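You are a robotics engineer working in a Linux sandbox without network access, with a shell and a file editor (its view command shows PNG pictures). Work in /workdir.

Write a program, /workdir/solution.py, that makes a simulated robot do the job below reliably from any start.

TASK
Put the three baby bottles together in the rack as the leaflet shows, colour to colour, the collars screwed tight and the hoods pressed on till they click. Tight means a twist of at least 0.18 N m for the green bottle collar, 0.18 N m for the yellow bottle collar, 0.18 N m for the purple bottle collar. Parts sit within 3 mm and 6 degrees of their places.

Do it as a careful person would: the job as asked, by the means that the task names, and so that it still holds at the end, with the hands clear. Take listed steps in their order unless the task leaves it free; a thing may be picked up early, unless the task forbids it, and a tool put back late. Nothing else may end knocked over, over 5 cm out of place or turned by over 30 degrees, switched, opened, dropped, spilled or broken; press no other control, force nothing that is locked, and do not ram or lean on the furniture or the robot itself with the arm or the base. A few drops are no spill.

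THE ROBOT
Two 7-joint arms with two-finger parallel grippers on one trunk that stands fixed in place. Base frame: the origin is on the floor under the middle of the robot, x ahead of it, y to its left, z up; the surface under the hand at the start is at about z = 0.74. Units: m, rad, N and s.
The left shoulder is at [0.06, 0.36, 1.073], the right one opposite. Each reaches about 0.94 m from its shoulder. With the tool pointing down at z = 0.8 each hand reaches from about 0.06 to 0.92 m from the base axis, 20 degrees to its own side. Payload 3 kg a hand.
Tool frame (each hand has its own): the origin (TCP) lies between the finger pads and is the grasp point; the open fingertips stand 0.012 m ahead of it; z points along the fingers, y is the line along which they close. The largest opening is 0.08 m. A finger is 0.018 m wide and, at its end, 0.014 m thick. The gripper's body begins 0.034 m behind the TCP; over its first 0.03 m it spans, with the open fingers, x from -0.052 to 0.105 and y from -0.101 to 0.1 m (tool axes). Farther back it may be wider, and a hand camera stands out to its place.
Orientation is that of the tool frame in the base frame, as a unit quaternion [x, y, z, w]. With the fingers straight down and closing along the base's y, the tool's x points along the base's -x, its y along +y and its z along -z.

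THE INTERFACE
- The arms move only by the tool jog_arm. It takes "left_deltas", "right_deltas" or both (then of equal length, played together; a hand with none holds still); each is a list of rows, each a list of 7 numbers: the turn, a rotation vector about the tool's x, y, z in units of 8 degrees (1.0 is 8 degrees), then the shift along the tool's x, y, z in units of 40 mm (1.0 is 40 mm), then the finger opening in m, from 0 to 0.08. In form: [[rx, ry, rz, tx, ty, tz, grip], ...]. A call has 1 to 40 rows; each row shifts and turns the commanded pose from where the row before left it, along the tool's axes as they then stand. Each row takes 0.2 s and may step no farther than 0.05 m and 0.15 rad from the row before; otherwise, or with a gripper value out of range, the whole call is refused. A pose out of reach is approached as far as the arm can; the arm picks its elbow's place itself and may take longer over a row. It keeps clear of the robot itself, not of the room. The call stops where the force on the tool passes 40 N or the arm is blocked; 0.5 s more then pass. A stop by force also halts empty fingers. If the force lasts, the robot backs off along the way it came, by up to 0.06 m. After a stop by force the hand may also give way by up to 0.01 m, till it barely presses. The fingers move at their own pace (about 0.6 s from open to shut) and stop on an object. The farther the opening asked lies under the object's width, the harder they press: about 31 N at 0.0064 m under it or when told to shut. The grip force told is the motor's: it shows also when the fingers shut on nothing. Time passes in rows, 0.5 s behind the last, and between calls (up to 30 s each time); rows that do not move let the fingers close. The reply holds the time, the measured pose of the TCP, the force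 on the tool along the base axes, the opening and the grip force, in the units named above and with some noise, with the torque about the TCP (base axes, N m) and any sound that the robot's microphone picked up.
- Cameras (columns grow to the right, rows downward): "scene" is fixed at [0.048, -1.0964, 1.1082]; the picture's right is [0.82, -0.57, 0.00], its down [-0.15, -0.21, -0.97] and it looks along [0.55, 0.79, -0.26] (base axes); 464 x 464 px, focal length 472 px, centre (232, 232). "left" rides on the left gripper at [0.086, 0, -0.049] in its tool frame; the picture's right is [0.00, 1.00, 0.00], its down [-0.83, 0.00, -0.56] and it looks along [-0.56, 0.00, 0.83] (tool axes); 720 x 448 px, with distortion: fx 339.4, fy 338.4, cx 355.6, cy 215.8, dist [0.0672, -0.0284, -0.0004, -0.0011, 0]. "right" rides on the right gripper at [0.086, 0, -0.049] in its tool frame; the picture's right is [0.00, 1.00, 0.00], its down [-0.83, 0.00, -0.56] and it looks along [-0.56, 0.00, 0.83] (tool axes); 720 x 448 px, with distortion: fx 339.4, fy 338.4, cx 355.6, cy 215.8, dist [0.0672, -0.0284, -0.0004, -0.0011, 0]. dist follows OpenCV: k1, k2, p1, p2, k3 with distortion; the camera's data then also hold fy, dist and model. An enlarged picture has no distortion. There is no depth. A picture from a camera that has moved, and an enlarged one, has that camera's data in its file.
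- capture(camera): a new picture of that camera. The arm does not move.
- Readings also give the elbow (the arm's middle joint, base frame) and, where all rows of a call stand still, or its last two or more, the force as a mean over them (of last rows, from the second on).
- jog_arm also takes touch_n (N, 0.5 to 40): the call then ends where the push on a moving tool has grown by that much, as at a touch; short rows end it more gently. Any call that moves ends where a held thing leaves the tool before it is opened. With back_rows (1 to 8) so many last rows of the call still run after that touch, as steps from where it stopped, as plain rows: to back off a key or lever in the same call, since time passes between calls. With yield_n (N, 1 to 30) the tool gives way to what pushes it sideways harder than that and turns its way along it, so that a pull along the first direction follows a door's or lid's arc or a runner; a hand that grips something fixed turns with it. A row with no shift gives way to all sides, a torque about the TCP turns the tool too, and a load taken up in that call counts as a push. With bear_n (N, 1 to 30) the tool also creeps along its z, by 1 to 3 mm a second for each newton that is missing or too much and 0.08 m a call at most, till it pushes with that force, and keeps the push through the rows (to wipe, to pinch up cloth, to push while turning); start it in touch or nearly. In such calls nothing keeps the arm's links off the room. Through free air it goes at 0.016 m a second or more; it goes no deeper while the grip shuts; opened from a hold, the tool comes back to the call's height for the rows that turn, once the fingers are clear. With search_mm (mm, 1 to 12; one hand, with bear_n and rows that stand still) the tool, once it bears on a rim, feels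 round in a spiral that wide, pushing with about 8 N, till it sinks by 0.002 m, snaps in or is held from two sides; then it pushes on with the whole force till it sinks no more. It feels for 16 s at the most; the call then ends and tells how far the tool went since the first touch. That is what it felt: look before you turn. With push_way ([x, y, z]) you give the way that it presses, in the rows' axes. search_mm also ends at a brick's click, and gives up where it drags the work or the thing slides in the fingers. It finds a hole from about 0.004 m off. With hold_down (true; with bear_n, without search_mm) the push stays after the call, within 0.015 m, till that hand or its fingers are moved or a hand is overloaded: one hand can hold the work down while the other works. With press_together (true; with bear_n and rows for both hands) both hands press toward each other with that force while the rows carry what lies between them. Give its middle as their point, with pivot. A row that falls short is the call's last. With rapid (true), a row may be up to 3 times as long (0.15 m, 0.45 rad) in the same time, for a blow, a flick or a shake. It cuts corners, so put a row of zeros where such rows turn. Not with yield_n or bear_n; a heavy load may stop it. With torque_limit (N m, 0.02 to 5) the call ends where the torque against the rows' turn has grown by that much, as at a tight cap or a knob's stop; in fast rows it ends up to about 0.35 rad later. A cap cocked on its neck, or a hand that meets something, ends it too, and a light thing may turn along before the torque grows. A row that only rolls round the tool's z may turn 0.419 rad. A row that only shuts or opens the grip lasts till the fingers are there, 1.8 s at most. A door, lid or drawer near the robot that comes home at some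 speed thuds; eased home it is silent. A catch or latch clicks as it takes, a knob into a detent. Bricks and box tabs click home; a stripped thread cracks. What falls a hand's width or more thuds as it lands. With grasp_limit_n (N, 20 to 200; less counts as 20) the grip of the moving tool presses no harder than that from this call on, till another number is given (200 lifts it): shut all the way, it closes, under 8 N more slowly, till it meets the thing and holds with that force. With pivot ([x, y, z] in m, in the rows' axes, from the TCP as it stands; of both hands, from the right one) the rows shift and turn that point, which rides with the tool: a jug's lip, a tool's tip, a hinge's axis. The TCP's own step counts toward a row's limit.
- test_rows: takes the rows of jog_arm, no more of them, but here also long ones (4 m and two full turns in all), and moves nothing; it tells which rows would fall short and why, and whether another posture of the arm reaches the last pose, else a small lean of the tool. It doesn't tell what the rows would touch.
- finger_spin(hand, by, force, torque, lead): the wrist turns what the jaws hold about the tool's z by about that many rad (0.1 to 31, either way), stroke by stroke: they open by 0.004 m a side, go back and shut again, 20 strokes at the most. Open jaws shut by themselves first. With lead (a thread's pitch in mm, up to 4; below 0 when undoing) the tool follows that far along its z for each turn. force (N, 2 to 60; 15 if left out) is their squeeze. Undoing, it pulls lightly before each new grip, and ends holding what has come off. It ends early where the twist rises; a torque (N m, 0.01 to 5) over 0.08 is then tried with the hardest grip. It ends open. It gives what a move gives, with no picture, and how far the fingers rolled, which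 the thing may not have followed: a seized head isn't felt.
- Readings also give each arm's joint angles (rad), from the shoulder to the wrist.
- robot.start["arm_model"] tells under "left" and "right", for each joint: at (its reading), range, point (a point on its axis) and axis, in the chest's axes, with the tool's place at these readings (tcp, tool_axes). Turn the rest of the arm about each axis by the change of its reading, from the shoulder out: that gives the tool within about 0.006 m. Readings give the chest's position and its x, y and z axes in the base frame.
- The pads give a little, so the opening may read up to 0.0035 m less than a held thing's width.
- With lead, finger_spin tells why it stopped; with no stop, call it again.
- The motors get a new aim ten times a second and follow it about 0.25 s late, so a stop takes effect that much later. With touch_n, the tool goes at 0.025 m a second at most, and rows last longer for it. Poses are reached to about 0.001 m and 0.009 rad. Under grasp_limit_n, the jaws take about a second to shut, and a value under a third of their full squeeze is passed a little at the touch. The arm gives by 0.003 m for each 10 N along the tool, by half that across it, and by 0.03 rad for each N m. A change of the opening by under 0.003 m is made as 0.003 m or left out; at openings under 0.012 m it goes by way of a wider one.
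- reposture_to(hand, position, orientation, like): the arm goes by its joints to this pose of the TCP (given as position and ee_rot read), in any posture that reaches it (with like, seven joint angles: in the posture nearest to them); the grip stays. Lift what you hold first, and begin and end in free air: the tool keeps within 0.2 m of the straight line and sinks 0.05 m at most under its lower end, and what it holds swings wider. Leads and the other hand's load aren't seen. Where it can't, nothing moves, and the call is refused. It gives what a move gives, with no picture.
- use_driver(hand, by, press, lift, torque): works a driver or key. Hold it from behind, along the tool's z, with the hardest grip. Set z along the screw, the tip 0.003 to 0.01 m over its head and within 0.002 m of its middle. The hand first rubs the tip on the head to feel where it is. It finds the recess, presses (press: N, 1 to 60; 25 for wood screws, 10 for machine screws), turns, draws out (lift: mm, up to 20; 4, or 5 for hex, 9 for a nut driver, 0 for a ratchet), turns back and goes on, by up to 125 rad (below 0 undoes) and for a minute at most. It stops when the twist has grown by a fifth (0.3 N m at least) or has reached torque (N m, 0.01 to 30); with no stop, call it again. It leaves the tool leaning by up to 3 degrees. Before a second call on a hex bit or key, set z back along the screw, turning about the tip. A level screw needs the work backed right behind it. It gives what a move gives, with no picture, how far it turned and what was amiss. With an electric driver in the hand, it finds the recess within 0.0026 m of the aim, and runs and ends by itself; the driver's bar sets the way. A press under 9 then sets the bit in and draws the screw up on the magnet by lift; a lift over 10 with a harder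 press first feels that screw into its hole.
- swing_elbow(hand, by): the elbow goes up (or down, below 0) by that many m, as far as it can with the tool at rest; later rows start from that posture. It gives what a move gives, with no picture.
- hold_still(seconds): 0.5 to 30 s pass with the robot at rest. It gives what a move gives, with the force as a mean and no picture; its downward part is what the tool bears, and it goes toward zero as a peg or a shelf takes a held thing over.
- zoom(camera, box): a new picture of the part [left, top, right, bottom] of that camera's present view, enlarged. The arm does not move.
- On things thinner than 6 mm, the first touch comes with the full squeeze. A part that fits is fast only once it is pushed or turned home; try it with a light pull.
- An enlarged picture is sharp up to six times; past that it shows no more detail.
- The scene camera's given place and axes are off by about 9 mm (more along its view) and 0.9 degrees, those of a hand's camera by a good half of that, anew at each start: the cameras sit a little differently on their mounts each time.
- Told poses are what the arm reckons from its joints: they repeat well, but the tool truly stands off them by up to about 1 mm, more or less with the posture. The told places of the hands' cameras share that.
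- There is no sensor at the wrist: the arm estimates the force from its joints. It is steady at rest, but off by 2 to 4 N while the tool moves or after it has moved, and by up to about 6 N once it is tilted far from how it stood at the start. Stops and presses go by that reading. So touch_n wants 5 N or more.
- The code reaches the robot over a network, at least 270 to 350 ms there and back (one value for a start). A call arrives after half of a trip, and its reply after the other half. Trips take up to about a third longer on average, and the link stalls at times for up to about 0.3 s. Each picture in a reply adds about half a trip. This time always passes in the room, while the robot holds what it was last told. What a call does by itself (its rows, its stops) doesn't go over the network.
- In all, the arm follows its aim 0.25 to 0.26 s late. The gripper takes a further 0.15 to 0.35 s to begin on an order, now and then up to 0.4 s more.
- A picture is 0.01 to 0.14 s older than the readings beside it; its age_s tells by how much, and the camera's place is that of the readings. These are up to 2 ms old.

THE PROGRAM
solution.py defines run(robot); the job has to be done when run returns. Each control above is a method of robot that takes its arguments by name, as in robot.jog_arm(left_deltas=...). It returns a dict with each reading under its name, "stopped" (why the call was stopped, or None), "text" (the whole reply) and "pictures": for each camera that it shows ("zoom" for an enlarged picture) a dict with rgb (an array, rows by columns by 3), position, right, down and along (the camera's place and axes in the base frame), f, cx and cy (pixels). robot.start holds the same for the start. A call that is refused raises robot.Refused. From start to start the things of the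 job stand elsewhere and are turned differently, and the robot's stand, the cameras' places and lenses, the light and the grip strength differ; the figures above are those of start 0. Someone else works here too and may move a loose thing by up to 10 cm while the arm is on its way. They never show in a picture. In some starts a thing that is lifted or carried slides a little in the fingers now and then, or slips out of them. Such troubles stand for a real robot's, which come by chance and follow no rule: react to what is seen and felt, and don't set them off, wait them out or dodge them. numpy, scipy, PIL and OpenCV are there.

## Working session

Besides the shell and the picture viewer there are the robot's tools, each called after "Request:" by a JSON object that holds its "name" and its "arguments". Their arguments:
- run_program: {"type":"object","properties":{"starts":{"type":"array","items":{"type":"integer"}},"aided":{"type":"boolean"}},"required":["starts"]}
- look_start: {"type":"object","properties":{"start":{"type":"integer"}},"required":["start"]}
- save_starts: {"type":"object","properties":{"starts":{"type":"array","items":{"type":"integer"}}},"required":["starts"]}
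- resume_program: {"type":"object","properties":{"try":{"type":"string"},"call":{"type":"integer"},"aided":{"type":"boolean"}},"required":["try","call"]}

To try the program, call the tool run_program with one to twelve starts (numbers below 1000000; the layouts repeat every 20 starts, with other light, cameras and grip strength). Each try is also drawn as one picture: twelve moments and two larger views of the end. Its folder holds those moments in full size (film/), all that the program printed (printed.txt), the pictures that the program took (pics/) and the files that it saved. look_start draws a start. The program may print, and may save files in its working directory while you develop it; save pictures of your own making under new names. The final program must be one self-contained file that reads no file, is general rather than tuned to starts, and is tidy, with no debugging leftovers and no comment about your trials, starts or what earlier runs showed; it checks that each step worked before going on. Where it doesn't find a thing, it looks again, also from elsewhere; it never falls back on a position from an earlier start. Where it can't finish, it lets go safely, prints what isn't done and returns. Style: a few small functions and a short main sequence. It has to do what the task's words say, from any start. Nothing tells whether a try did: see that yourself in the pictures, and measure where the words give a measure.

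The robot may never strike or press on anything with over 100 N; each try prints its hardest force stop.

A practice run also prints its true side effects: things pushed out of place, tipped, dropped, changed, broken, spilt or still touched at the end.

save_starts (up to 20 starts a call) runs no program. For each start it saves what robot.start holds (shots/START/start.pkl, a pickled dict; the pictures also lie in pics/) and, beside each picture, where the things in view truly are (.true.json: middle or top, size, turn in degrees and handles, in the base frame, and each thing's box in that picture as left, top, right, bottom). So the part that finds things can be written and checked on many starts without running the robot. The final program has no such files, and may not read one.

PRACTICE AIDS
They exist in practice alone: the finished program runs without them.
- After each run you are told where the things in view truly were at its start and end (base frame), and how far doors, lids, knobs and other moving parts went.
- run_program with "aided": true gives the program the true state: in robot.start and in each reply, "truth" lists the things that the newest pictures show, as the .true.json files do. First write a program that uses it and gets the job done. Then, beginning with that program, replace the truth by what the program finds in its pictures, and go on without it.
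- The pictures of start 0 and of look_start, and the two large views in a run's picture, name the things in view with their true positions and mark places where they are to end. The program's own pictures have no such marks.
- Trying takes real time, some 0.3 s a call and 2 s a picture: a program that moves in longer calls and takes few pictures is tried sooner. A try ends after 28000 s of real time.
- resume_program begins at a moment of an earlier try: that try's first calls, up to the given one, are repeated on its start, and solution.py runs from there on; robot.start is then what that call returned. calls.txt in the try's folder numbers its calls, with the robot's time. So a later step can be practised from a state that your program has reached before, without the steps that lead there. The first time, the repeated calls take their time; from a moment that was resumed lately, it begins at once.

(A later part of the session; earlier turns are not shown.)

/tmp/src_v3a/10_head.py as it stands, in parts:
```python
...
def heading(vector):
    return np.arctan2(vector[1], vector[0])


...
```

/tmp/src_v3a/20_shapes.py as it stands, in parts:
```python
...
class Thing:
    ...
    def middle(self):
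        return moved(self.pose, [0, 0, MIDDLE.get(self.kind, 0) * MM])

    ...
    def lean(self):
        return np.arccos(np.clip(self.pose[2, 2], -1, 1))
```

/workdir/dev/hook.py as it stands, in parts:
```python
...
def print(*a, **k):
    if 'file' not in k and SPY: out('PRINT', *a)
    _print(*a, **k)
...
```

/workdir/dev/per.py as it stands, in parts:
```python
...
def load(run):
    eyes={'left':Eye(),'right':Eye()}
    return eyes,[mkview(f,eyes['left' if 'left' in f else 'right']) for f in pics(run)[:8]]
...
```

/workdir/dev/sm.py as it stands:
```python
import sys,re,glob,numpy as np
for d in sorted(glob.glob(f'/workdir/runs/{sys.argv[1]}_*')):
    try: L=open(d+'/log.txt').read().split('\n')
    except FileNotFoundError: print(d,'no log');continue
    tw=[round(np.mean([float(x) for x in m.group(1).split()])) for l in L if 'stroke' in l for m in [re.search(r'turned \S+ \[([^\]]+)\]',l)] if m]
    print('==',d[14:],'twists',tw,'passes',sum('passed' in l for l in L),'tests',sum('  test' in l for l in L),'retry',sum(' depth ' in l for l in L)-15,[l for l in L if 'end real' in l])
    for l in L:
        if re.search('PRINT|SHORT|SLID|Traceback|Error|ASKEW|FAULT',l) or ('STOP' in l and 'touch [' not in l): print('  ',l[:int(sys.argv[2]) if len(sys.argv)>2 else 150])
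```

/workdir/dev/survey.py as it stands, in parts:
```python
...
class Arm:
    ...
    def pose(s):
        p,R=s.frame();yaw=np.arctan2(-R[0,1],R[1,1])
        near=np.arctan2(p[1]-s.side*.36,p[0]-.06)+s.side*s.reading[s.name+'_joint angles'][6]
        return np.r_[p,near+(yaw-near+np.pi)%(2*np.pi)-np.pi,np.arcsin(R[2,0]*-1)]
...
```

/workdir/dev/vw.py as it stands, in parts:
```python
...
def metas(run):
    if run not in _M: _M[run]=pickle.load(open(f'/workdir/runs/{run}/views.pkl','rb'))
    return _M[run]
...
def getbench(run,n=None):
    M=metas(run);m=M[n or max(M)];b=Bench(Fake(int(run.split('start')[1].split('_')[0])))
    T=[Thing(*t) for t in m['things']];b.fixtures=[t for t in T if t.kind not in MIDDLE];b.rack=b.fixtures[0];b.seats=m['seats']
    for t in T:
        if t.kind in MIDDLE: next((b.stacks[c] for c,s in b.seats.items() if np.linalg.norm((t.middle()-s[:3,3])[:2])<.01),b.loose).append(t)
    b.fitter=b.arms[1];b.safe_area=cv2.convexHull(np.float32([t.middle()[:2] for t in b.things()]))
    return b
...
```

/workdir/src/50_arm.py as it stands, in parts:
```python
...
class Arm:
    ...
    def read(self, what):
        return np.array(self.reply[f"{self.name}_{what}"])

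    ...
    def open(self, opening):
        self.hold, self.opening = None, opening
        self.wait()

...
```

Request:
{"name": "run_program", "arguments": {"starts": [142,144,146,147,148,150,154,155,157,159], "aided": false}}

```text
start 142: the program ran to its end; ended at 1711 s after 1012 calls; force stops 0; side effects: none; picture: runs/051_start142/film.png
truly, at the start (base frame, m): green banded baby bottle middle [0.698, 0.218, 0.799], turned 15.0 degrees; green handle ring middle [0.619, 0.139, 0.765], turned 2.0 degrees; vent straw middle [0.585, -0.271, 0.752], turned 180.0 degrees; bottle teat middle [0.521, -0.26, 0.759], turned -152.0 degrees; yellow banded baby bottle middle [0.435, 0.209, 0.799], turned 171.0 degrees; yellow handle ring middle [0.79, 0.321, 0.765], turned 101.0 degrees; vent straw middle [0.624, -0.392, 0.752], turned 174.0 degrees; bottle teat middle [0.441, -0.365, 0.759], turned -49.0 degrees; purple banded baby bottle middle [0.697, 0.307, 0.799], turned 17.0 degrees; purple handle ring middle [0.55, 0.219, 0.765], turned 8.0 degrees; vent straw middle [0.823, -0.413, 0.752], turned 153.0 degrees; bottle teat middle [0.536, -0.357, 0.759], turned -127.0 degrees; green bottle collar middle [0.593, -0.033, 0.75], turned 9.0 degrees; green bottle hood middle [0.634, -0.494, 0.764], turned 108.0 degrees; yellow bottle collar middle [0.586, 0.043, 0.75], turned -16.0 degrees; yellow bottle hood middle [0.631, -0.576, 0.764], turned -79.0 degrees
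truly, at the end (base frame, m): green banded baby bottle middle [0.693, 0.026, 0.807], turned 12.0 degrees; green handle ring middle [0.692, 0.026, 0.827], turned -90.0 degrees; vent straw middle [0.692, -0.221, 0.83], turned -36.0 degrees; yellow banded baby bottle middle [0.693, -0.097, 0.807], turned -71.0 degrees; yellow handle ring middle [0.692, -0.098, 0.827], turned 91.0 degrees; vent straw middle [0.693, -0.097, 0.83], turned -135.0 degrees; purple banded baby bottle middle [0.692, -0.222, 0.807], turned 170.0 degrees; purple handle ring middle [0.691, -0.222, 0.827], turned -90.0 degrees; green bottle collar middle [0.693, 0.026, 0.862], turned 41.0 degrees; green bottle hood middle [0.693, 0.026, 0.888], turned 145.0 degrees; yellow bottle collar middle [0.693, -0.097, 0.862], turned -44.0 degrees; yellow bottle hood middle [0.693, -0.097, 0.888], turned -46.0 degrees; purple bottle collar middle [0.692, -0.222, 0.862], turned -45.0 degrees; purple bottle hood middle [0.692, -0.222, 0.888], turned 117.0 degrees
Trouble: the green ring left the fingers
Trouble: something is in the way of the blue straw
Trouble: the purple collar isn't where it was

start 144: the program ran to its end; ended at 1510 s after 929 calls; force stops 0; side effects: none; picture: runs/051_start144/film.png
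truly, at the start (base frame, m): green banded baby bottle middle [0.644, 0.2, 0.799], turned 89.0 degrees; green handle ring middle [0.553, -0.036, 0.765], turned 28.0 degrees; vent straw middle [0.838, -0.487, 0.752], turned 38.0 degrees; bottle teat middle [0.537, 0.09, 0.759], turned 124.0 degrees; yellow banded baby bottle middle [0.668, 0.066, 0.799], turned 0.0 degrees; yellow handle ring middle [0.826, 0.228, 0.765], turned -22.0 degrees; vent straw middle [0.582, -0.698, 0.752], turned 136.0 degrees; bottle teat middle [0.787, -0.009, 0.759], turned -177.0 degrees; purple banded baby bottle middle [0.842, 0.108, 0.799], turned 58.0 degrees; purple handle ring middle [0.535, 0.216, 0.765], turned 57.0 degrees; vent straw middle [0.628, -0.576, 0.752], turned -100.0 degrees; bottle teat middle [0.56, -0.129, 0.759], turned 4.0 degrees; green bottle collar middle [0.514, -0.373, 0.75], turned 150.0 degrees; green bottle hood middle [0.511, -0.52, 0.764], turned 99.0 degrees; yellow bottle collar middle [0.454, -0.29, 0.75], turned 170.0 degrees; yellow bottle hood middle [0.687, -0.676, 0.764], turned 99.0 degrees
truly, at the end (base frame, m): green banded baby bottle middle [0.692, -0.075, 0.807], turned -81.0 degrees; green handle ring middle [0.692, -0.075, 0.827], turned -89.0 degrees; vent straw middle [0.691, -0.326, 0.83], turned -82.0 degrees; bottle teat middle [0.693, -0.2, 0.887], turned -92.0 degrees; yellow banded baby bottle middle [0.692, -0.199, 0.807], turned -150.0 degrees; yellow handle ring middle [0.691, -0.2, 0.827], turned -90.0 degrees; vent straw middle [0.692, -0.2, 0.83], turned -11.0 degrees; purple banded baby bottle middle [0.691, -0.325, 0.807], turned -107.0 degrees; purple handle ring middle [0.691, -0.325, 0.827], turned -90.0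 degrees; vent straw middle [0.693, -0.075, 0.83], turned 145.0 degrees; bottle teat middle [0.691, -0.325, 0.887], turned 156.0 degrees; green bottle collar middle [0.692, -0.075, 0.862], turned -163.0 degrees; green bottle hood middle [0.692, -0.075, 0.888], turned 132.0 degrees; yellow bottle collar middle [0.692, -0.199, 0.862], turned -101.0 degrees; yellow bottle hood middle [0.692, -0.199, 0.888], turned 133.0 degrees; purple bottle collar middle [0.691, -0.325, 0.862], turned 12.0 degrees

start 146: the program ran to its end; ended at 1545 s after 931 calls; force stops 0; side effects: none; picture: runs/051_start146/film.png
truly, at the start (base frame, m): green banded baby bottle middle [0.72, 0.154, 0.799], turned -92.0 degrees; green handle ring middle [0.606, 0.189, 0.765], turned -140.0 degrees; vent straw middle [0.601, -0.637, 0.752], turned -8.0 degrees; bottle teat middle [0.502, -0.003, 0.759], turned 92.0 degrees; yellow banded baby bottle middle [0.797, 0.197, 0.799], turned 96.0 degrees; yellow handle ring middle [0.461, 0.225, 0.765], turned 72.0 degrees; vent straw middle [0.703, -0.586, 0.752], turned 91.0 degrees; bottle teat middle [0.391, -0.405, 0.759], turned -153.0 degrees; purple banded baby bottle middle [0.646, 0.301, 0.799], turned -140.0 degrees; purple handle ring middle [0.539, 0.37, 0.765], turned 95.0 degrees; vent straw middle [0.52, -0.589, 0.752], turned -135.0 degrees; bottle teat middle [0.493, -0.27, 0.759], turned 95.0 degrees; green bottle collar middle [0.436, -0.077, 0.75], turned 42.0 degrees; green bottle hood middle [0.479, -0.428, 0.764], turned 180.0 degrees; yellow bottle collar middle [0.355, -0.066, 0.75], turned 177.0 degrees; yellow bottle hood middle [0.422, -0.209, 0.764], turned 163.0 degrees
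truly, at the end (base frame, m): green banded baby bottle middle [0.592, -0.024, 0.807], turned 82.0 degrees; green handle ring middle [0.592, -0.023, 0.827], turned 91.0 degrees; vent straw middle [0.593, -0.024, 0.83], turned -114.0 degrees; bottle teat middle [0.593, -0.276, 0.887], turned -69.0 degrees; yellow banded baby bottle middle [0.593, -0.149, 0.807], turned -103.0 degrees; yellow handle ring middle [0.593, -0.149, 0.827], turned -90.0 degrees; vent straw middle [0.594, -0.149, 0.83], turned -118.0 degrees; purple banded baby bottle middle [0.593, -0.275, 0.807], turned 18.0 degrees; purple handle ring middle [0.593, -0.276, 0.827], turned 91.0 degrees; vent straw middle [0.593, -0.276, 0.83], turned -57.0 degrees; green bottle collar middle [0.592, -0.024, 0.862], turned 117.0 degrees; green bottle hood middle [0.592, -0.024, 0.888], turned -150.0 degrees; yellow bottle collar middle [0.593, -0.149, 0.862], turned 159.0 degrees; yellow bottle hood middle [0.593, -0.149, 0.888], turned -165.0 degrees; purple bottle collar middle [0.593, -0.275, 0.862], turned -160.0 degrees; purple bottle hood middle [0.593, -0.275, 0.888], turned 152.0 degrees

start 147: the program ran to its end; ended at 1627 s after 962 calls; force stops 0; side effects: none; picture: runs/051_start147/film.png
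truly, at the start (base frame, m): green banded baby bottle middle [0.716, 0.18, 0.799], turned -114.0 degrees; green handle ring middle [0.565, -0.036, 0.765], turned 89.0 degrees; vent straw middle [0.894, -0.583, 0.752], turned -98.0 degrees; bottle teat middle [0.641, -0.261, 0.759], turned 111.0 degrees; yellow banded baby bottle middle [0.855, 0.101, 0.799], turned -22.0 degrees; yellow handle ring middle [0.652, 0.348, 0.765], turned -142.0 degrees; vent straw middle [0.65, -0.502, 0.752], turned 55.0 degrees; bottle teat middle [0.573, 0.075, 0.759], turned -45.0 degrees; purple banded baby bottle middle [0.821, 0.226, 0.799], turned -86.0 degrees; purple handle ring middle [0.6, 0.163, 0.765], turned 21.0 degrees; vent straw middle [0.546, -0.267, 0.752], turned 18.0 degrees; bottle teat middle [0.677, -0.399, 0.759], turned -142.0 degrees; green bottle collar middle [0.478, -0.4, 0.75], turned -84.0 degrees; green bottle hood middle [0.909, -0.485, 0.764], turned 145.0 degrees; yellow bottle collar middle [0.638, -0.16, 0.75], turned 127.0 degrees; yellow bottle hood middle [0.557, -0.382, 0.764], turned 136.0 degrees
truly, at the end (base frame, m): green banded baby bottle middle [0.743, -0.026, 0.807], turned -82.0 degrees; green handle ring middle [0.743, -0.026, 0.827], turned 90.0 degrees; vent straw middle [0.743, -0.026, 0.83], turned -14.0 degrees; yellow banded baby bottle middle [0.744, -0.148, 0.807], turned 172.0 degrees; yellow handle ring middle [0.744, -0.148, 0.827], turned 91.0 degrees; vent straw middle [0.745, -0.149, 0.83], turned -80.0 degrees; bottle teat middle [0.743, -0.026, 0.887], turned -80.0 degrees; purple banded baby bottle middle [0.743, -0.274, 0.807], turned 100.0 degrees; purple handle ring middle [0.743, -0.273, 0.827],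 turned -90.0 degrees; vent straw middle [0.743, -0.274, 0.83], turned -94.0 degrees; green bottle collar middle [0.743, -0.026, 0.862], turned 131.0 degrees; green bottle hood middle [0.743, -0.026, 0.888], turned -27.0 degrees; yellow bottle collar middle [0.744, -0.148, 0.862], turned 151.0 degrees; yellow bottle hood middle [0.744, -0.148, 0.888], turned 165.0 degrees; purple bottle collar middle [0.743, -0.274, 0.862], turned -47.0 degrees; purple bottle hood middle [0.743, -0.274, 0.888], turned 141.0 degrees

start 148: the program ran to its end; ended at 2797 s after 1476 calls; force stops 0; side effects: none; picture: runs/051_start148/film.png
truly, at the start (base frame, m): green banded baby bottle middle [0.574, 0.15, 0.799], turned 159.0 degrees; green handle ring middle [0.795, 0.126, 0.765], turned -162.0 degrees; vent straw middle [0.749, -0.575, 0.752], turned 69.0 degrees; bottle teat middle [0.535, -0.315, 0.759], turned 77.0 degrees; yellow banded baby bottle middle [0.697, 0.245, 0.799], turned -15.0 degrees; yellow handle ring middle [0.585, 0.295, 0.765], turned -125.0 degrees; vent straw middle [0.47, -0.505, 0.752], turned -155.0 degrees; bottle teat middle [0.532, -0.095, 0.759], turned 159.0 degrees; purple banded baby bottle middle [0.856, 0.269, 0.799], turned -21.0 degrees; purple handle ring middle [0.463, 0.245, 0.765], turned -109.0 degrees; vent straw middle [0.705, -0.666, 0.752], turned -95.0 degrees; bottle teat middle [0.441, -0.031, 0.759], turned 41.0 degrees; green bottle collar middle [0.541, -0.593, 0.75], turned -80.0 degrees; green bottle hood middle [0.613, -0.394, 0.764], turned -118.0 degrees; yellow bottle collar middle [0.531, -0.221, 0.75], turned 117.0 degrees; yellow bottle hood middle [0.834, -0.48, 0.764], turned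 118.0 degrees
truly, at the end (base frame, m): green banded baby bottle middle [0.694, -0.025, 0.807], turned 162.0 degrees; green handle ring middle [0.694, -0.025, 0.827], turned -49.0 degrees; vent straw middle [0.692, -0.275, 0.83], turned -63.0 degrees; bottle teat middle [0.692, -0.275, 0.887], turned -116.0 degrees; yellow banded baby bottle middle [0.693, -0.149, 0.807], turned 35.0 degrees; yellow handle ring middle [0.693, -0.149, 0.827], turned 135.0 degrees; vent straw middle [0.694, -0.025, 0.83], turned 80.0 degrees; bottle teat middle [0.694, -0.025, 0.887], turned 150.0 degrees; purple banded baby bottle middle [0.692, -0.275, 0.807], turned 167.0 degrees; purple handle ring middle [0.692, -0.276, 0.827], turned 91.0 degrees; vent straw middle [0.692, -0.149, 0.83], turned -123.0 degrees; bottle teat middle [0.693, -0.148, 0.887], turned 47.0 degrees; green bottle collar middle [0.694, -0.025, 0.862], turned 174.0 degrees; green bottle hood middle [0.613, -0.394, 0.764], turned -118.0 degrees; yellow bottle collar middle [0.693, -0.149, 0.862], turned -68.0 degrees; yellow bottle hood middle [0.834, -0.48, 0.764], turned 118.0 degrees
Trouble: the jaws didn't get hold of the yellow ring
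Trouble: the green collar doesn't go down its thread
Trouble: the green collar doesn't sit in its place
Trouble: the green collar doesn't sit in its place
Trouble: the green collar doesn't sit in its place
Trouble: the green collar doesn't sit in its place
Trouble: the yellow collar doesn't go down its thread
Trouble: the yellow collar doesn't sit in its place
Trouble: the yellow collar doesn't sit in its place
Trouble: the yellow collar doesn't sit in its place
Trouble: the yellow collar doesn't sit in its place
Trouble: the green collar doesn't sit in its place
Trouble: the green collar doesn't sit in its place
Trouble: the green collar doesn't sit in its place
Trouble: the green collar can't be gripped to turn it
Trouble: the green collar can't be gripped to turn it
Trouble: the yellow collar doesn't sit in its place
Trouble: the yellow collar doesn't sit in its place
Trouble: the yellow collar doesn't sit in its place
Trouble: the yellow collar doesn't sit in its place
Trouble: the yellow collar doesn't sit in its place
Trouble: the green collar can't be gripped to turn it
Trouble: the green collar can't be gripped to turn it
Trouble: the green collar can't be gripped to turn it
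Trouble: the green collar can't be gripped to turn it
Trouble: the yellow collar doesn't sit in its place
Trouble: the yellow collar doesn't sit in its place
Trouble: the yellow collar doesn't sit in its place
Trouble: the yellow collar doesn't sit in its place
Not done: the green bottle, from its collar on
Not done: the yellow bottle, from its collar on

start 150: the program ran to its end; ended at 2595 s after 1111 calls; force stops 1, the hardest at 40 N; side effects: none; picture: runs/051_start150/film.png
truly, at the start (base frame, m): green banded baby bottle middle [0.681, 0.052, 0.799], turned 117.0 degrees; green handle ring middle [0.479, -0.026, 0.765], turned -103.0 degrees; vent straw middle [0.543, -0.412, 0.752], turned -15.0 degrees; bottle teat middle [0.4, -0.19, 0.759], turned 73.0 degrees; yellow banded baby bottle middle [0.863, 0.129, 0.799], turned 107.0 degrees; yellow handle ring middle [0.72, 0.297, 0.765], turned 116.0 degrees; vent straw middle [0.409, -0.573, 0.752], turned 58.0 degrees; bottle teat middle [0.551, -0.096, 0.759], turned 175.0 degrees; purple banded baby bottle middle [0.607, 0.151, 0.799], turned -65.0 degrees; purple handle ring middle [0.488, 0.102, 0.765], turned 3.0 degrees; vent straw middle [0.446, -0.672, 0.752], turned 96.0 degrees; bottle teat middle [0.552, -0.345, 0.759], turned 91.0 degrees; green bottle collar middle [0.442, -0.261, 0.75], turned 8.0 degrees; green bottle hood middle [0.519, -0.518, 0.764], turned -1.0 degrees; yellow bottle collar middle [0.453, -0.124, 0.75], turned -2.0 degrees; yellow bottle hood middle [0.529, -0.596, 0.764], turned -89.0 degrees
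truly, at the end (base frame, m): green banded baby bottle middle [0.641, -0.073, 0.807], turned 139.0 degrees; vent straw middle [0.543, -0.412, 0.752], turned -15.0 degrees; yellow banded baby bottle middle [0.643, -0.2, 0.807], turned -57.0 degrees; yellow handle ring middle [0.643, -0.199, 0.827], turned 90.0 degrees; vent straw middle [0.642, -0.2, 0.83], turned -22.0 degrees; bottle teat middle [0.551, -0.096, 0.759], turned 175.0 degrees; purple handle ring middle [0.487, 0.108, 0.765], turned 4.0 degrees; vent straw middle [0.446, -0.672, 0.752], turned 96.0 degrees; bottle teat middle [0.552, -0.345, 0.759], turned 91.0 degrees; green bottle collar middle [0.442, -0.261, 0.75], turned 8.0 degrees; green bottle hood middle [0.519, -0.518, 0.764], turned -1.0 degrees; yellow bottle collar middle [0.643, -0.2, 0.862], turned -71.0 degrees; yellow bottle hood middle [0.643, -0.2, 0.888], turned 2.0 degrees; purple bottle collar middle [0.524, -0.273, 0.75], turned 86.0 degrees; purple bottle hood middle [0.407, -0.417, 0.764], turned -56.0 degrees
Trouble: the purple bottle left the fingers
Trouble: the purple bottle left the fingers
Trouble: the purple bottle isn't where it was
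Trouble: the left arm fell short
Trouble: the purple bottle isn't where it was
Trouble: the left arm fell short
Trouble: the left arm fell short
Trouble: the green ring isn't where it was
Trouble: no ring for the green bottle is to be seen
Trouble: no ring for the green bottle is to be seen
Trouble: no ring for the green bottle is to be seen
Trouble: no ring for the green bottle is to be seen
Trouble: no ring for the green bottle is to be seen
Trouble: no ring for the green bottle is to be seen
Trouble: no ring for the green bottle is to be seen
Trouble: no ring for the green bottle is to be seen
Trouble: no ring for the green bottle is to be seen
Trouble: no ring for the green bottle is to be seen
Trouble: no ring for the green bottle is to be seen
Trouble: no ring for the green bottle is to be seen
Trouble: no ring for the green bottle is to be seen
Not done: the green bottle, from its ring on
Not done: the purple bottle, from its bottle on

start 154: the program ran to its end; ended at 1656 s after 986 calls; force stops 1, the hardest at 40 N; side effects: none; picture: runs/051_start154/film.png
truly, at the start (base frame, m): green banded baby bottle middle [0.759, 0.375, 0.799], turned 176.0 degrees; green handle ring middle [0.497, 0.07, 0.765], turned -64.0 degrees; vent straw middle [0.488, -0.223, 0.752], turned 48.0 degrees; bottle teat middle [0.634, 0.092, 0.759], turned -71.0 degrees; yellow banded baby bottle middle [0.56, 0.198, 0.799], turned -154.0 degrees; yellow handle ring middle [0.565, 0.315, 0.765], turned 121.0 degrees; vent straw middle [0.655, -0.589, 0.752], turned -94.0 degrees; bottle teat middle [0.604, -0.327, 0.759], turned 39.0 degrees; purple banded baby bottle middle [0.916, 0.293, 0.799], turned 95.0 degrees; purple handle ring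 middle [0.738, 0.229, 0.765], turned 160.0 degrees; vent straw middle [0.637, -0.256, 0.752], turned -81.0 degrees; bottle teat middle [0.538, -0.328, 0.759], turned -69.0 degrees; green bottle collar middle [0.594, -0.111, 0.75], turned 47.0 degrees; green bottle hood middle [0.669, -0.489, 0.764], turned -26.0 degrees; yellow bottle collar middle [0.515, -0.059, 0.75], turned -175.0 degrees; yellow bottle hood middle [0.515, -0.503, 0.764], turned -9.0 degrees
truly, at the end (base frame, m): green banded baby bottle middle [0.747, 0.028, 0.807], turned -165.0 degrees; green handle ring middle [0.747, 0.028, 0.827], turned -89.0 degrees; vent straw middle [0.746, 0.028, 0.83], turned 76.0 degrees; bottle teat middle [0.746, -0.098, 0.887], turned 107.0 degrees; yellow banded baby bottle middle [0.746, -0.097, 0.807], turned -17.0 degrees; yellow handle ring middle [0.745, -0.098, 0.827], turned 92.0 degrees; vent straw middle [0.746, -0.098, 0.83], turned 175.0 degrees; bottle teat middle [0.747, 0.028, 0.887], turned 20.0 degrees; purple banded baby bottle middle [0.743, -0.223, 0.807], turned -117.0 degrees; purple handle ring middle [0.744, -0.223, 0.827], turned 91.0 degrees; vent straw middle [0.744, -0.222, 0.83], turned -72.0 degrees; bottle teat middle [0.743, -0.222, 0.887], turned 79.0 degrees; green bottle collar middle [0.747, 0.028, 0.862], turned -129.0 degrees; green bottle hood middle [0.747, 0.028, 0.888], turned 35.0 degrees; yellow bottle collar middle [0.746, -0.097, 0.862], turned -180.0 degrees; yellow bottle hood middle [0.746, -0.097, 0.888], turned 75.0 degrees

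start 155: the program ran to its end; ended at 1453 s after 881 calls; force stops 1, the hardest at 40 N; side effects: none; picture: runs/051_start155/film.png
truly, at the start (base frame, m): green banded baby bottle middle [0.713, 0.147, 0.799], turned 32.0 degrees; green handle ring middle [0.461, -0.014, 0.765], turned -13.0 degrees; vent straw middle [0.752, -0.662, 0.752], turned -32.0 degrees; bottle teat middle [0.533, -0.109, 0.759], turned -103.0 degrees; yellow banded baby bottle middle [0.673, -0.007, 0.799], turned -127.0 degrees; yellow handle ring middle [0.481, 0.192, 0.765], turned -16.0 degrees; vent straw middle [0.628, -0.658, 0.752], turned 46.0 degrees; bottle teat middle [0.536, -0.22, 0.759], turned -168.0 degrees; purple banded baby bottle middle [0.63, 0.275, 0.799], turned -146.0 degrees; purple handle ring middle [0.521, 0.074, 0.765], turned 12.0 degrees; vent straw middle [0.518, -0.516, 0.752], turned -86.0 degrees; bottle teat middle [0.476, -0.41, 0.759], turned 60.0 degrees; green bottle collar middle [0.481, -0.31, 0.75], turned -62.0 degrees; green bottle hood middle [0.547, -0.619, 0.764], turned 30.0 degrees; yellow bottle collar middle [0.449, -0.141, 0.75], turned -121.0 degrees; yellow bottle hood middle [0.433, -0.653, 0.764], turned -89.0 degrees
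truly, at the end (base frame, m): green banded baby bottle middle [0.642, -0.126, 0.807], turned -124.0 degrees; green handle ring middle [0.642, -0.127, 0.827], turned -90.0 degrees; vent straw middle [0.642, -0.126, 0.83], turned 161.0 degrees; bottle teat middle [0.643, -0.25, 0.887], turned 74.0 degrees; yellow banded baby bottle middle [0.643, -0.25, 0.807], turned 87.0 degrees; yellow handle ring middle [0.643, -0.251, 0.827], turned -89.0 degrees; vent straw middle [0.643, -0.375, 0.83], turned -138.0 degrees; bottle teat middle [0.643, -0.376, 0.887], turned -18.0 degrees; purple banded baby bottle middle [0.643, -0.376, 0.807], turned -120.0 degrees; purple handle ring middle [0.643, -0.375, 0.827], turned 89.0 degrees; vent straw middle [0.643, -0.25, 0.83], turned -40.0 degrees; bottle teat middle [0.642, -0.126, 0.887], turned -160.0 degrees; green bottle collar middle [0.642, -0.126, 0.862], turned -2.0 degrees; green bottle hood middle [0.642, -0.126, 0.888], turned 120.0 degrees; yellow bottle collar middle [0.643, -0.25, 0.862], turned -173.0 degrees; yellow bottle hood middle [0.643, -0.25, 0.888], turned -58.0 degrees

start 157: the program ran to its end; ended at 1857 s after 1047 calls; force stops 0; side effects: none; picture: runs/051_start157/film.png
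truly, at the start (base frame, m): green banded baby bottle middle [0.722, 0.079, 0.799], turned -150.0 degrees; green handle ring middle [0.603, 0.0, 0.765], turned 177.0 degrees; vent straw middle [0.704, -0.619, 0.752], turned -178.0 degrees; bottle teat middle [0.49, -0.205, 0.759], turned 50.0 degrees; yellow banded baby bottle middle [0.636, 0.168, 0.799], turned 95.0 degrees; yellow handle ring middle [0.873, 0.097, 0.765], turned -131.0 degrees; vent straw middle [0.862, -0.596, 0.752], turned 140.0 degrees; bottle teat middle [0.611, -0.227, 0.759], turned -53.0 degrees; purple banded baby bottle middle [0.548, 0.24, 0.799], turned -15.0 degrees; purple handle ring middle [0.611, 0.09, 0.765], turned -6.0 degrees; vent straw middle [0.601, -0.637, 0.752], turned -90.0 degrees; bottle teat middle [0.471, -0.409, 0.759], turned 104.0 degrees; green bottle collar middle [0.546, -0.127, 0.75], turned 62.0 degrees; green bottle hood middle [0.535, -0.334, 0.764], turned -20.0 degrees; yellow bottle collar middle [0.776, -0.006, 0.75], turned 18.0 degrees; yellow bottle hood middle [0.665, -0.74, 0.764], turned 105.0 degrees
truly, at the end (base frame, m): green banded baby bottle middle [0.742, -0.123, 0.807], turned 106.0 degrees; green handle ring middle [0.742, -0.124, 0.827], turned 92.0 degrees; vent straw middle [0.742, -0.251, 0.83], turned -15.0 degrees; yellow banded baby bottle middle [0.742, -0.25, 0.807], turned -73.0 degrees; yellow handle ring middle [0.742, -0.25, 0.827], turned 91.0 degrees; vent straw middle [0.742, -0.375, 0.83], turned -21.0 degrees; purple banded baby bottle middle [0.742, -0.375, 0.807], turned 110.0 degrees; purple handle ring middle [0.743, -0.375, 0.827], turned 91.0 degrees; vent straw middle [0.742, -0.123, 0.83], turned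 120.0 degrees; green bottle collar middle [0.742, -0.123, 0.862], turned 17.0 degrees; green bottle hood middle [0.742, -0.123, 0.888], turned 15.0 degrees; yellow bottle collar middle [0.742, -0.25, 0.862], turned 131.0 degrees; yellow bottle hood middle [0.742, -0.25, 0.888], turned 135.0 degrees; purple bottle collar middle [0.742, -0.375, 0.862], turned 151.0 degrees; purple bottle hood middle [0.742, -0.375, 0.888], turned 105.0 degrees
Trouble: the green bottle left the fingers
Trouble: the yellow ring isn't where it was
Trouble: the jaws didn't get hold of the green bottle
Trouble: the left arm fell short
Trouble: the green bottle isn't where it was
Trouble: the blue straw left the fingers

start 159: the program ran to its end; ended at 1611 s after 939 calls; force stops 7, the hardest at 40 N; side effects: none; picture: runs/051_start159/film.png
truly, at the start (base frame, m): green banded baby bottle middle [0.584, 0.101, 0.799], turned -166.0 degrees; green handle ring middle [0.414, 0.084, 0.765], turned -9.0 degrees; vent straw middle [0.663, -0.497, 0.752], turned 100.0 degrees; bottle teat middle [0.332, -0.006, 0.759], turned -25.0 degrees; yellow banded baby bottle middle [0.578, 0.392, 0.799], turned 47.0 degrees; yellow handle ring middle [0.407, 0.248, 0.765], turned -178.0 degrees; vent straw middle [0.326, -0.507, 0.752], turned 77.0 degrees; bottle teat middle [0.617, -0.028, 0.759], turned 172.0 degrees; purple banded baby bottle middle [0.586, 0.241, 0.799], turned 1.0 degrees; purple handle ring middle [0.405, 0.169, 0.765], turned 1.0 degrees; vent straw middle [0.288, -0.467, 0.751], turned 102.0 degrees; bottle teat middle [0.445, -0.323, 0.759], turned -97.0 degrees; green bottle collar middle [0.414, -0.086, 0.75], turned 173.0 degrees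; green bottle hood middle [0.363, -0.312, 0.764], turned -99.0 degrees; yellow bottle collar middle [0.307, 0.101, 0.75], turned 85.0 degrees; yellow bottle hood middle [0.449, -0.502, 0.764], turned 55.0 degrees
truly, at the end (base frame, m): green banded baby bottle middle [0.544, -0.021, 0.807], turned 12.0 degrees; green handle ring middle [0.544, -0.021, 0.827], turned 90.0 degrees; vent straw middle [0.543, -0.021, 0.83], turned 51.0 degrees; yellow banded baby bottle middle [0.543, -0.145, 0.807], turned -104.0 degrees; yellow handle ring middle [0.543, -0.145, 0.827], turned -89.0 degrees; vent straw middle [0.543, -0.27, 0.83], turned -111.0 degrees; purple banded baby bottle middle [0.543, -0.27, 0.807], turned 132.0 degrees; purple handle ring middle [0.543, -0.27, 0.827], turned -89.0 degrees; vent straw middle [0.542, -0.145, 0.83], turned -115.0 degrees; green bottle collar middle [0.544, -0.021, 0.862], turned -179.0 degrees; green bottle hood middle [0.544, -0.021, 0.888], turned -71.0 degrees; yellow bottle collar middle [0.543, -0.145, 0.862], turned 60.0 degrees; yellow bottle hood middle [0.543, -0.145, 0.888], turned 85.0 degrees; purple bottle collar middle [0.543, -0.27, 0.862], turned -72.0 degrees; purple bottle hood middle [0.543, -0.27, 0.888], turned 105.0 degrees; drying stand middle [0.565, -0.46, 0.76], turned -90.0 degrees
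```

```bash
cd /workdir; for d in runs/051_*; do python dev/sm.py ${d#runs/} 2>/dev/null; done; python dev/sm.py 051 | grep "^=="; grep -a -n "collar\|stroke\|twist" runs/051_start148/log.txt | sed -n 1,48p | cut -c1-200
```

```text
== 051_start142 twists [32, 54, 46] passes 9 tests 9 retry 2 ['[1012 1710s] end real 2703 cpu 52']
== 051_start144 twists [40, 34, 36] passes 7 tests 0 retry 0 ['[929 1510s] end real 2598 cpu 37']
== 051_start146 twists [38, 42, 38] passes 7 tests 7 retry 1 ['[931 1544s] end real 2677 cpu 37']
== 051_start147 twists [44, 36, 34] passes 7 tests 0 retry 0 ['[962 1627s] end real 2836 cpu 35']
== 051_start148 twists [44, 36, 44] passes 7 tests 3 retry 35 ['[1476 2796s] end real 4739 cpu 35']
== 051_start150 twists [50] passes 5 tests 1 retry -9 ['[1111 2594s] end real 2455 cpu 140']
== 051_start154 twists [32, -3, 30, 37] passes 6 tests 0 retry 4 ['[986 1656s] end real 3098 cpu 31']
== 051_start155 twists [56, 52, 31] passes 5 tests 0 retry 0 ['[881 1453s] end real 2619 cpu 29']
== 051_start157 twists [38, 31, 31] passes 6 tests 0 retry 0 ['[1047 1856s] end real 2845 cpu 46']
== 051_start159 twists [28, 31, 33, 30] passes 10 tests 0 retry 1 ['[939 1610s] end real 2974 cpu 27']
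134:[472 889s] follow green collar [ 542.  -593.2  750. ] sup 0.99 seen 0.99 pic 472 
135:[476 897s] picked green collar  right [ 542.8 -593.4  757.1] [15.1 -0.2  0.1] slant 0 open 66 cost 0.4 w 46.9
136:[481 904s] grip green collar [-0.   0.   0.2] lean -0.0 sup 0.59/1.00 pic 481  | before  [30.  -0.1  0.1]
140:[491 926s] inspect green collar off [-1.1 -2.   0. ] sup 0.38 seen 0.99 pic 491 
141:[506 958s] stroke green turned 305 [] left 7.0 [692.8 -24.2 882.7] [-0.7  0.  14.5] w 41.6
142:[527 992s] stroke green turned 305 [] left 5.7 [693.  -24.9 881. ] [-1.2 -1.1 16.7] w 42.0
143:[547 1024s] stroke green turned 305 [] left 4.0 [693.8 -23.3 880.1] [ 0.1  4.2 16.3] w 41.0
144:[566 1056s] stroke green turned 305 [] left 3.1 [692.3 -23.  880.6] [ 0.4  2.4 13. ] w 40.9
145:[586 1088s] stroke green turned 305 [] left 3.1 [693.3 -24.2 880.3] [-0.2  1.1 16.8] w 40.9
146:[613 1125s] twist idle -0.03: 0.18 [692.3 -23.1 879.9] [ 1.3  0.7 15.6]
147:[620 1134s] twist idle -0.03: 0.40 [691.5 -23.1 879.9] [-3.4 -1.9 23.1]
148:[627 1142s] twist idle -0.03: 0.47 [691.9 -24.  879.8] [-2.9 -3.8 25.1]
149:[628 1144s] stroke green turned 96 [40. 47.] left 3.1 [692.1 -24.5 879.6] [-2.5 -2.5 24. ] w 41.8
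150:[635 1153s] PRINT Trouble: the green collar doesn't go down its thread
151:[641 1164s] picked green collar  right [692.5 -26.  876.4] [30.3 -0.1  0. ] slant 0 open 66 cost 0.3 w 45.4
154:[650 1183s] inspect green collar off [-5.1 -2.8  0. ] sup 0.50 seen 0.99 pic 650 
155:[650 1183s] PRINT Trouble: the green collar doesn't sit in its place
156:[656 1196s] picked green collar  right [691.2 -26.2 875.7] [-59.7  -0.1  -0.2] slant 0 open 66 cost 1.9 w 45.4
159:[666 1216s] inspect green collar off [-1.3  5.   0. ] sup 0.11 seen 0.99 pic 666 
160:[666 1216s] PRINT Trouble: the green collar doesn't sit in its place
161:[672 1230s] picked green collar  right [691.6 -25.8 875.7] [75.2 -0.3 -0. ] slant 0 open 66 cost 4.6 w 46.7
164:[681 1249s] inspect green collar off [-0.8 -4.2  0. ] sup 0.27 seen 0.99 pic 681 
165:[681 1249s] PRINT Trouble: the green collar doesn't sit in its place
166:[687 1262s] picked green collar  right [692.  -25.9 876.4] [-14.7  -0.2   0.3] slant 0 open 66 cost 6.2 w 45.4
169:[697 1282s] inspect green collar off [-3.2 -0.9 -0. ] sup 0.22 seen 0.99 pic 697 
170:[697 1282s] PRINT Trouble: the green collar doesn't sit in its place
171:[700 1288s] follow yellow collar [ 531.9 -221.7  750. ] sup 1.00 seen 0.99 pic 700 
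172:[704 1295s] picked yellow collar  right [ 531.6 -221.3  757. ] [90.   0.1  0.1] slant 0 open 66 cost 0.5 w 46.9
173:[709 1301s] grip yellow collar [ 0.  -0.  -0.1] lean 0.0 sup 0.92/0.96 pic 709  | before  [30.3  0.1 -0. ]
180:[719 1324s] inspect yellow collar off [-0.7 -0.2  0. ] sup 0.39 seen 0.99 pic 719 
181:[734 1354s] stroke yellow turned 305 [] left 7.0 [ 693.5 -150.   882.3] [ 0.7 -2.  13.9] w 41.4
182:[753 1388s] stroke yellow turned 305 [] left 5.3 [ 693.7 -149.5  880.6] [ 0.2  1.1 14.8] w 41.0
183:[772 1418s] stroke yellow turned 305 [] left 3.6 [ 693.7 -148.1  880.3] [ 0.4  1.7 14.6] w 41.0
184:[791 1449s] stroke yellow turned 304 [] left 3.3 [ 693.6 -146.9  880.3] [-0.3  2.8 18.9] w 40.9
185:[810 1481s] stroke yellow turned 304 [] left 3.3 [ 693.5 -148.8  880.3] [-0.5  0.5 17.2] w 40.9
186:[836 1517s] twist idle 0.03: 0.04 [ 693.3 -148.4  880.1] [-0.9 -0.3 15.1]
187:[844 1527s] twist idle 0.03: 0.32 [ 692.6 -149.4  879.6] [-7.6 -2.3 25.2]
188:[849 1533s] twist idle 0.03: 0.39 [ 693.5 -151.3  881.1] [-5.7 -7.4 26.7]
189:[850 1534s] stroke yellow turned 96 [32. 39.] left 3.3 [ 695.6 -151.   880.5] [-1.2 -3.  23.9] w 40.9
190:[857 1543s] PRINT Trouble: the yellow collar doesn't go down its thread
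191:[863 1554s] picked yellow collar  right [ 692.  -150.4  876.2] [29.9 -0.1  0. ] slant 0 open 66 cost 0.3 w 45.4
195:[872 1567s] inspect yellow collar off [-6.2 -4.4  0. ] sup 0.54 seen 0.99 pic 872 
196:[872 1567s] PRINT Trouble: the yellow collar doesn't sit in its place
197:[878 1579s] picked yellow collar  right [ 692.  -150.2  875.4] [-60.1   0.    0. ] slant 0 open 66 cost 1.9 w 45.4
200:[887 1599s] inspect yellow collar off [-3.4  5.1  0. ] sup 0.53 seen 0.99 pic 887 
201:[887 1599s] PRINT Trouble: the yellow collar doesn't sit in its place
202:[893 1613s] picked yellow collar  right [ 692.1 -150.   876.6] [74.5 -0.   0.2] slant 0 open 66 cost 4.7 w 45.4
206:[901 1630s] inspect yellow collar off [-1.8 -6.  -0. ] sup 0.28 seen 0.99 pic 901 
```

```bash
cd /workdir && grep -a '^\[' runs/051_start150/log.txt | sed -n 14,62p | cut -c1-260
```

```text
[75 168s] follow yellow bottle [562.8  38.9 799. ] sup 0.74 seen 1.00 pic 75 
[79 176s] picked yellow bottle  right [562.1  38.9 851.9] [ 7.6  0.3 -0.1] slant 0 open 60 cost 0.4 w 35.9
[84 181s] grip yellow bottle [0.  0.  0.3] lean 0.0 sup 0.47/0.71 pic 84  | before  [ 0.2 -0.  -0.2]
[84 181s] aim None rack off [ 0.6 -0.2  0. ] sup 0.72 seen 0.86 pic 84  | load 
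[87 186s] entry [-0.3 -1.  -4.2] F [0.1 0.1 0.4]
[88 189s]   STOP stopped in row 11 (right hand): touch [] {'touch_n': 10} [0.6412, -0.1993, 0.86] [-0.6, 0.8, 0.8] 0.0359
[88 189s] depth [-0.5  0.  -0.1] F [-0.6  0.8  0.8]
[93 196s] inspect yellow bottle off [0.  0.7 0. ] sup 0.55 seen 1.00 pic 93 
[96 201s] follow purple bottle [608.2 151.  799. ] sup 0.89 seen 1.00 pic 96 
[100 208s] picked purple bottle  right [608.4 151.4 853. ] [ 7.8  0.1 -0.1] slant 0 open 60 cost 0.5 w 35.0
[104 213s]   STOP stopped in row 8 (right hand): the held thing left the tool ['heard: thud'] {} [0.6208, -0.0313, 0.9987] [1.7, 0.7, 0.5] 0.0
[104 213s] PRINT Trouble: the purple bottle left the fingers
[117 242s] follow purple bottle [520.5  33.1 769.3] sup 0.71 seen 1.00 pic 117 
[121 249s] picked purple bottle ASKEW right [492.6 -11.4 777.8] [56.  13.6 12.4] slant -75 open 60 cost 4.5 w 34.8
[124 253s]   STOP stopped in row 5 (right hand): the held thing left the tool [] {} [0.4971, -0.0325, 0.8705] [-0.5, 2.9, -0.4] 0.0067
[124 253s] PRINT Trouble: the purple bottle left the fingers
[136 286s]   STOP stopped in row 16 (left hand): touch [] {'touch_n': 6} [0.5095, -0.0372, 0.7991] [0.2, 1.1, 0.7] 0.0
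[136 286s] rake purple bottle left [509.5 -37.2 799.1] [0. 0. 0.] -2.2236983420945675 [0.2 1.1 0.7]
[141 303s] rise right [ 2.4 -0.2 -1.6  1.9 -0.5  1.4 -1.1] [ 536.5  -79.  1119.6]
[142 305s] unwind right [ 2.3 -0.2 -1.6  1.9 -0.5  1.4 -1.1] [ 536.4  -79.  1119.5]
[151 334s]   STOP stopped in row 13 (left hand): touch [] {'touch_n': 6} [0.4803, 0.0031, 0.8072] [0.7, -1.2, 1.4] 0.0
[151 334s] rake purple bottle left [480.3   3.1 807.2] [-45.   0.   0.] -2.177578867563954 [ 0.7 -1.2  1.4]
[164 375s]   STOP stopped in row 12 (right hand): touch [] {'touch_n': 6} [0.4546, -0.0108, 0.8082] [0.3, -0.6, 2.8] 0.0
[164 375s] rake purple bottle right [454.6 -10.8 808.2] [45.  0.  0.] -1.8364525947918484 [ 0.3 -0.6  2.8]
[177 409s]   STOP stopped in row 11 (left hand): touch [] {'touch_n': 6} [0.4208, 0.0078, 0.8077] [-0.4, -1.0, 2.2] 0.0
[177 409s] rake purple bottle left [420.8   7.8 807.7] [-45.   0.   0.] -2.05135478551332 [-0.4 -1.   2.2]
[179 414s]   note None ['heard: thud'] {} [0.361, 0.0087, 0.8477] [0.3, -2.6, -0.8] 0.0
[190 451s]   STOP stopped in row 12 (right hand): touch [] {'touch_n': 6} [0.3883, 0.0229, 0.8073] [0.3, 0.1, 0.0] 0.0
[190 451s] rake purple bottle right [388.3  22.9 807.3] [45.  0.  0.] -1.0313753926726712 [0.3 0.1 0. ]
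[192 456s] rise right [ 2.8 -0.8 -1.9  2.4 -1.2  0.9  0.9] [330.5  34.  845.8]
[193 458s] unwind right [ 2.4 -0.8 -1.1  2.2 -0.7  1.4  0.8] [ 330.2   33.8 1119.9]
[205 496s]   STOP stopped in row 12 (left hand): the force on the tool passed its limit at 40 N (the readings are from after the stop) [] {'touch_n': 6} [0.3847, 0.0447, 0.807] [-1.4, -0.6, -1.8] 0.0053
[205 496s] rake purple bottle left [384.7  44.7 807. ] [0. 0. 0.] -1.6493128899410816 [-1.4 -0.6 -1.8]
[219 538s]   STOP stopped in row 14 (left hand): touch [] {'touch_n': 6} [0.3905, 0.0357, 0.8073] [-1.2, 0.5, 2.4] 0.0002
[219 538s] rake purple bottle left [390.5  35.7 807.3] [-45.   0.   0.] -1.7508994063871575 [-1.2  0.5  2.4]
[221 544s] rise left [ 2.5 -0.6 -1.8  2.6 -1.1  0.7  0.8] [331.1  36.7 846.1]
[232 574s]   test left hand would fall short: row 2, 3, 4 (row 2: the arm would meet the robot's body; short by 0.098 m and 0.105 rad; another posture of the arm reaches the last pose)
[236 584s] follow purple bottle [368.   47.6 769.5] sup 0.31 seen 0.94 pic 236 
[236 584s] PRINT Trouble: the purple bottle isn't where it was
[236 584s] rise left [ 2.6 -1.  -1.7  2.7 -1.8  1.4 -0.8] [316.1  40.9 830.8]
[237 587s] unwind left [ 2.3 -1.1 -0.9  2.5 -1.2  1.7 -1.2] [ 315.    41.3 1120.8]
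[250 622s]   SHORT left goal [315.   41.1 830.7] [ 9.6 30.   0. ] at [339.  269.3 975.2] [ 5.6 16.2  0.1] [-0.592, -1.721, 1.225, 3.03, 1.347, 1.492, -0.38] clock: 622.3 | left_position: [0.339, 0.2693, 0.9752] | left_ee_rot: [-0.048, 0.989, 0.008, 0.141] | le
[250 622s] PRINT Trouble: the left arm fell short
[256 633s] follow purple bottle [360.6  48.8 768.1] sup 0.35 seen 1.00 pic 256 
[256 633s] PRINT Trouble: the purple bottle isn't where it was
[261 646s] rise right [ 2.1 -0.8 -1.1  2.2 -0.9  1.6 -0.8] [ 432.8  -82.8 1121.4]
[262 648s] unwind right [ 2.1 -0.8 -1.1  2.2 -0.9  1.6 -0.8] [ 432.9  -82.8 1120.5]
[273 674s]   SHORT left goal [315.3  40.7 830.7] [ 9.9 30.   0. ] at [337.9 270.4 977.6] [ 5.6 16.5  0.2] [-0.586, -1.723, 1.215, 3.032, 1.335, 1.492, -0.379] clock: 674.0 | left_position: [0.3379, 0.2704, 0.9776] | left_ee_rot: [-0.048, 0.989, 0.009, 0.143] |
[273 674s] PRINT Trouble: the left arm fell short
```

```bash
cd /workdir && python - <<'E'
import pickle
M=pickle.load(open('runs/051_start150/views.pkl','rb'));print([k for k in M if 100<k<200])
E
python dev/vw.py 051_start150 117 132 147 160 -f -a; cat > /tmp/t.py <<'E'
exec(open('/workdir/dev/vw.py').read())
np.set_printoptions(precision=1,suppress=True)
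M=metas('051_start150')
for n in sorted(M):
  if 100<n<260:
    b=getbench('051_start150',n)
    print(n,[(str(p),(p.middle()*1000).round(),p.askew,round(np.degrees(p.lean())),round(np.degrees(heading(p.pose[:3,2])))) for p in b.loose if p.kind=='bottle' or (p.kind=='ring' and p.colour!='yellow')]) if n in(117,140,155,170,183,196,236) or M[n]['tags'] else 0
E
python /tmp/t.py
```

```text
[101, 108, 110, 112, 117, 128, 130, 132, 141, 145, 147, 156, 158, 160, 169, 171, 173, 182, 184, 186, 197, 199]
101 [('green ring', array([478., -25., 765.]), False, 0, 0), ('purple ring', array([488., 103., 765.]), False, 0, 0), ('purple bottle', array([608., 151., 799.]), False, 0, 0)]
117 [('green ring', array([450., -18., 759.]), False, 69, 178), ('purple ring', array([488., 103., 765.]), False, 0, 0), ('purple bottle', array([522.,  36., 769.]), True, 89, -124)]
236 [('green ring', array([388.,   3., 759.]), False, 69, -147), ('purple ring', array([488., 103., 765.]), False, 0, 0), ('purple bottle', array([367.,  49., 770.]), True, 92, -171)]
256 [('green ring', array([388.,   3., 759.]), False, 69, -147), ('purple ring', array([488., 103., 765.]), False, 0, 0), ('purple bottle', array([366.,  50., 768.]), False, 90, -170)]
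```

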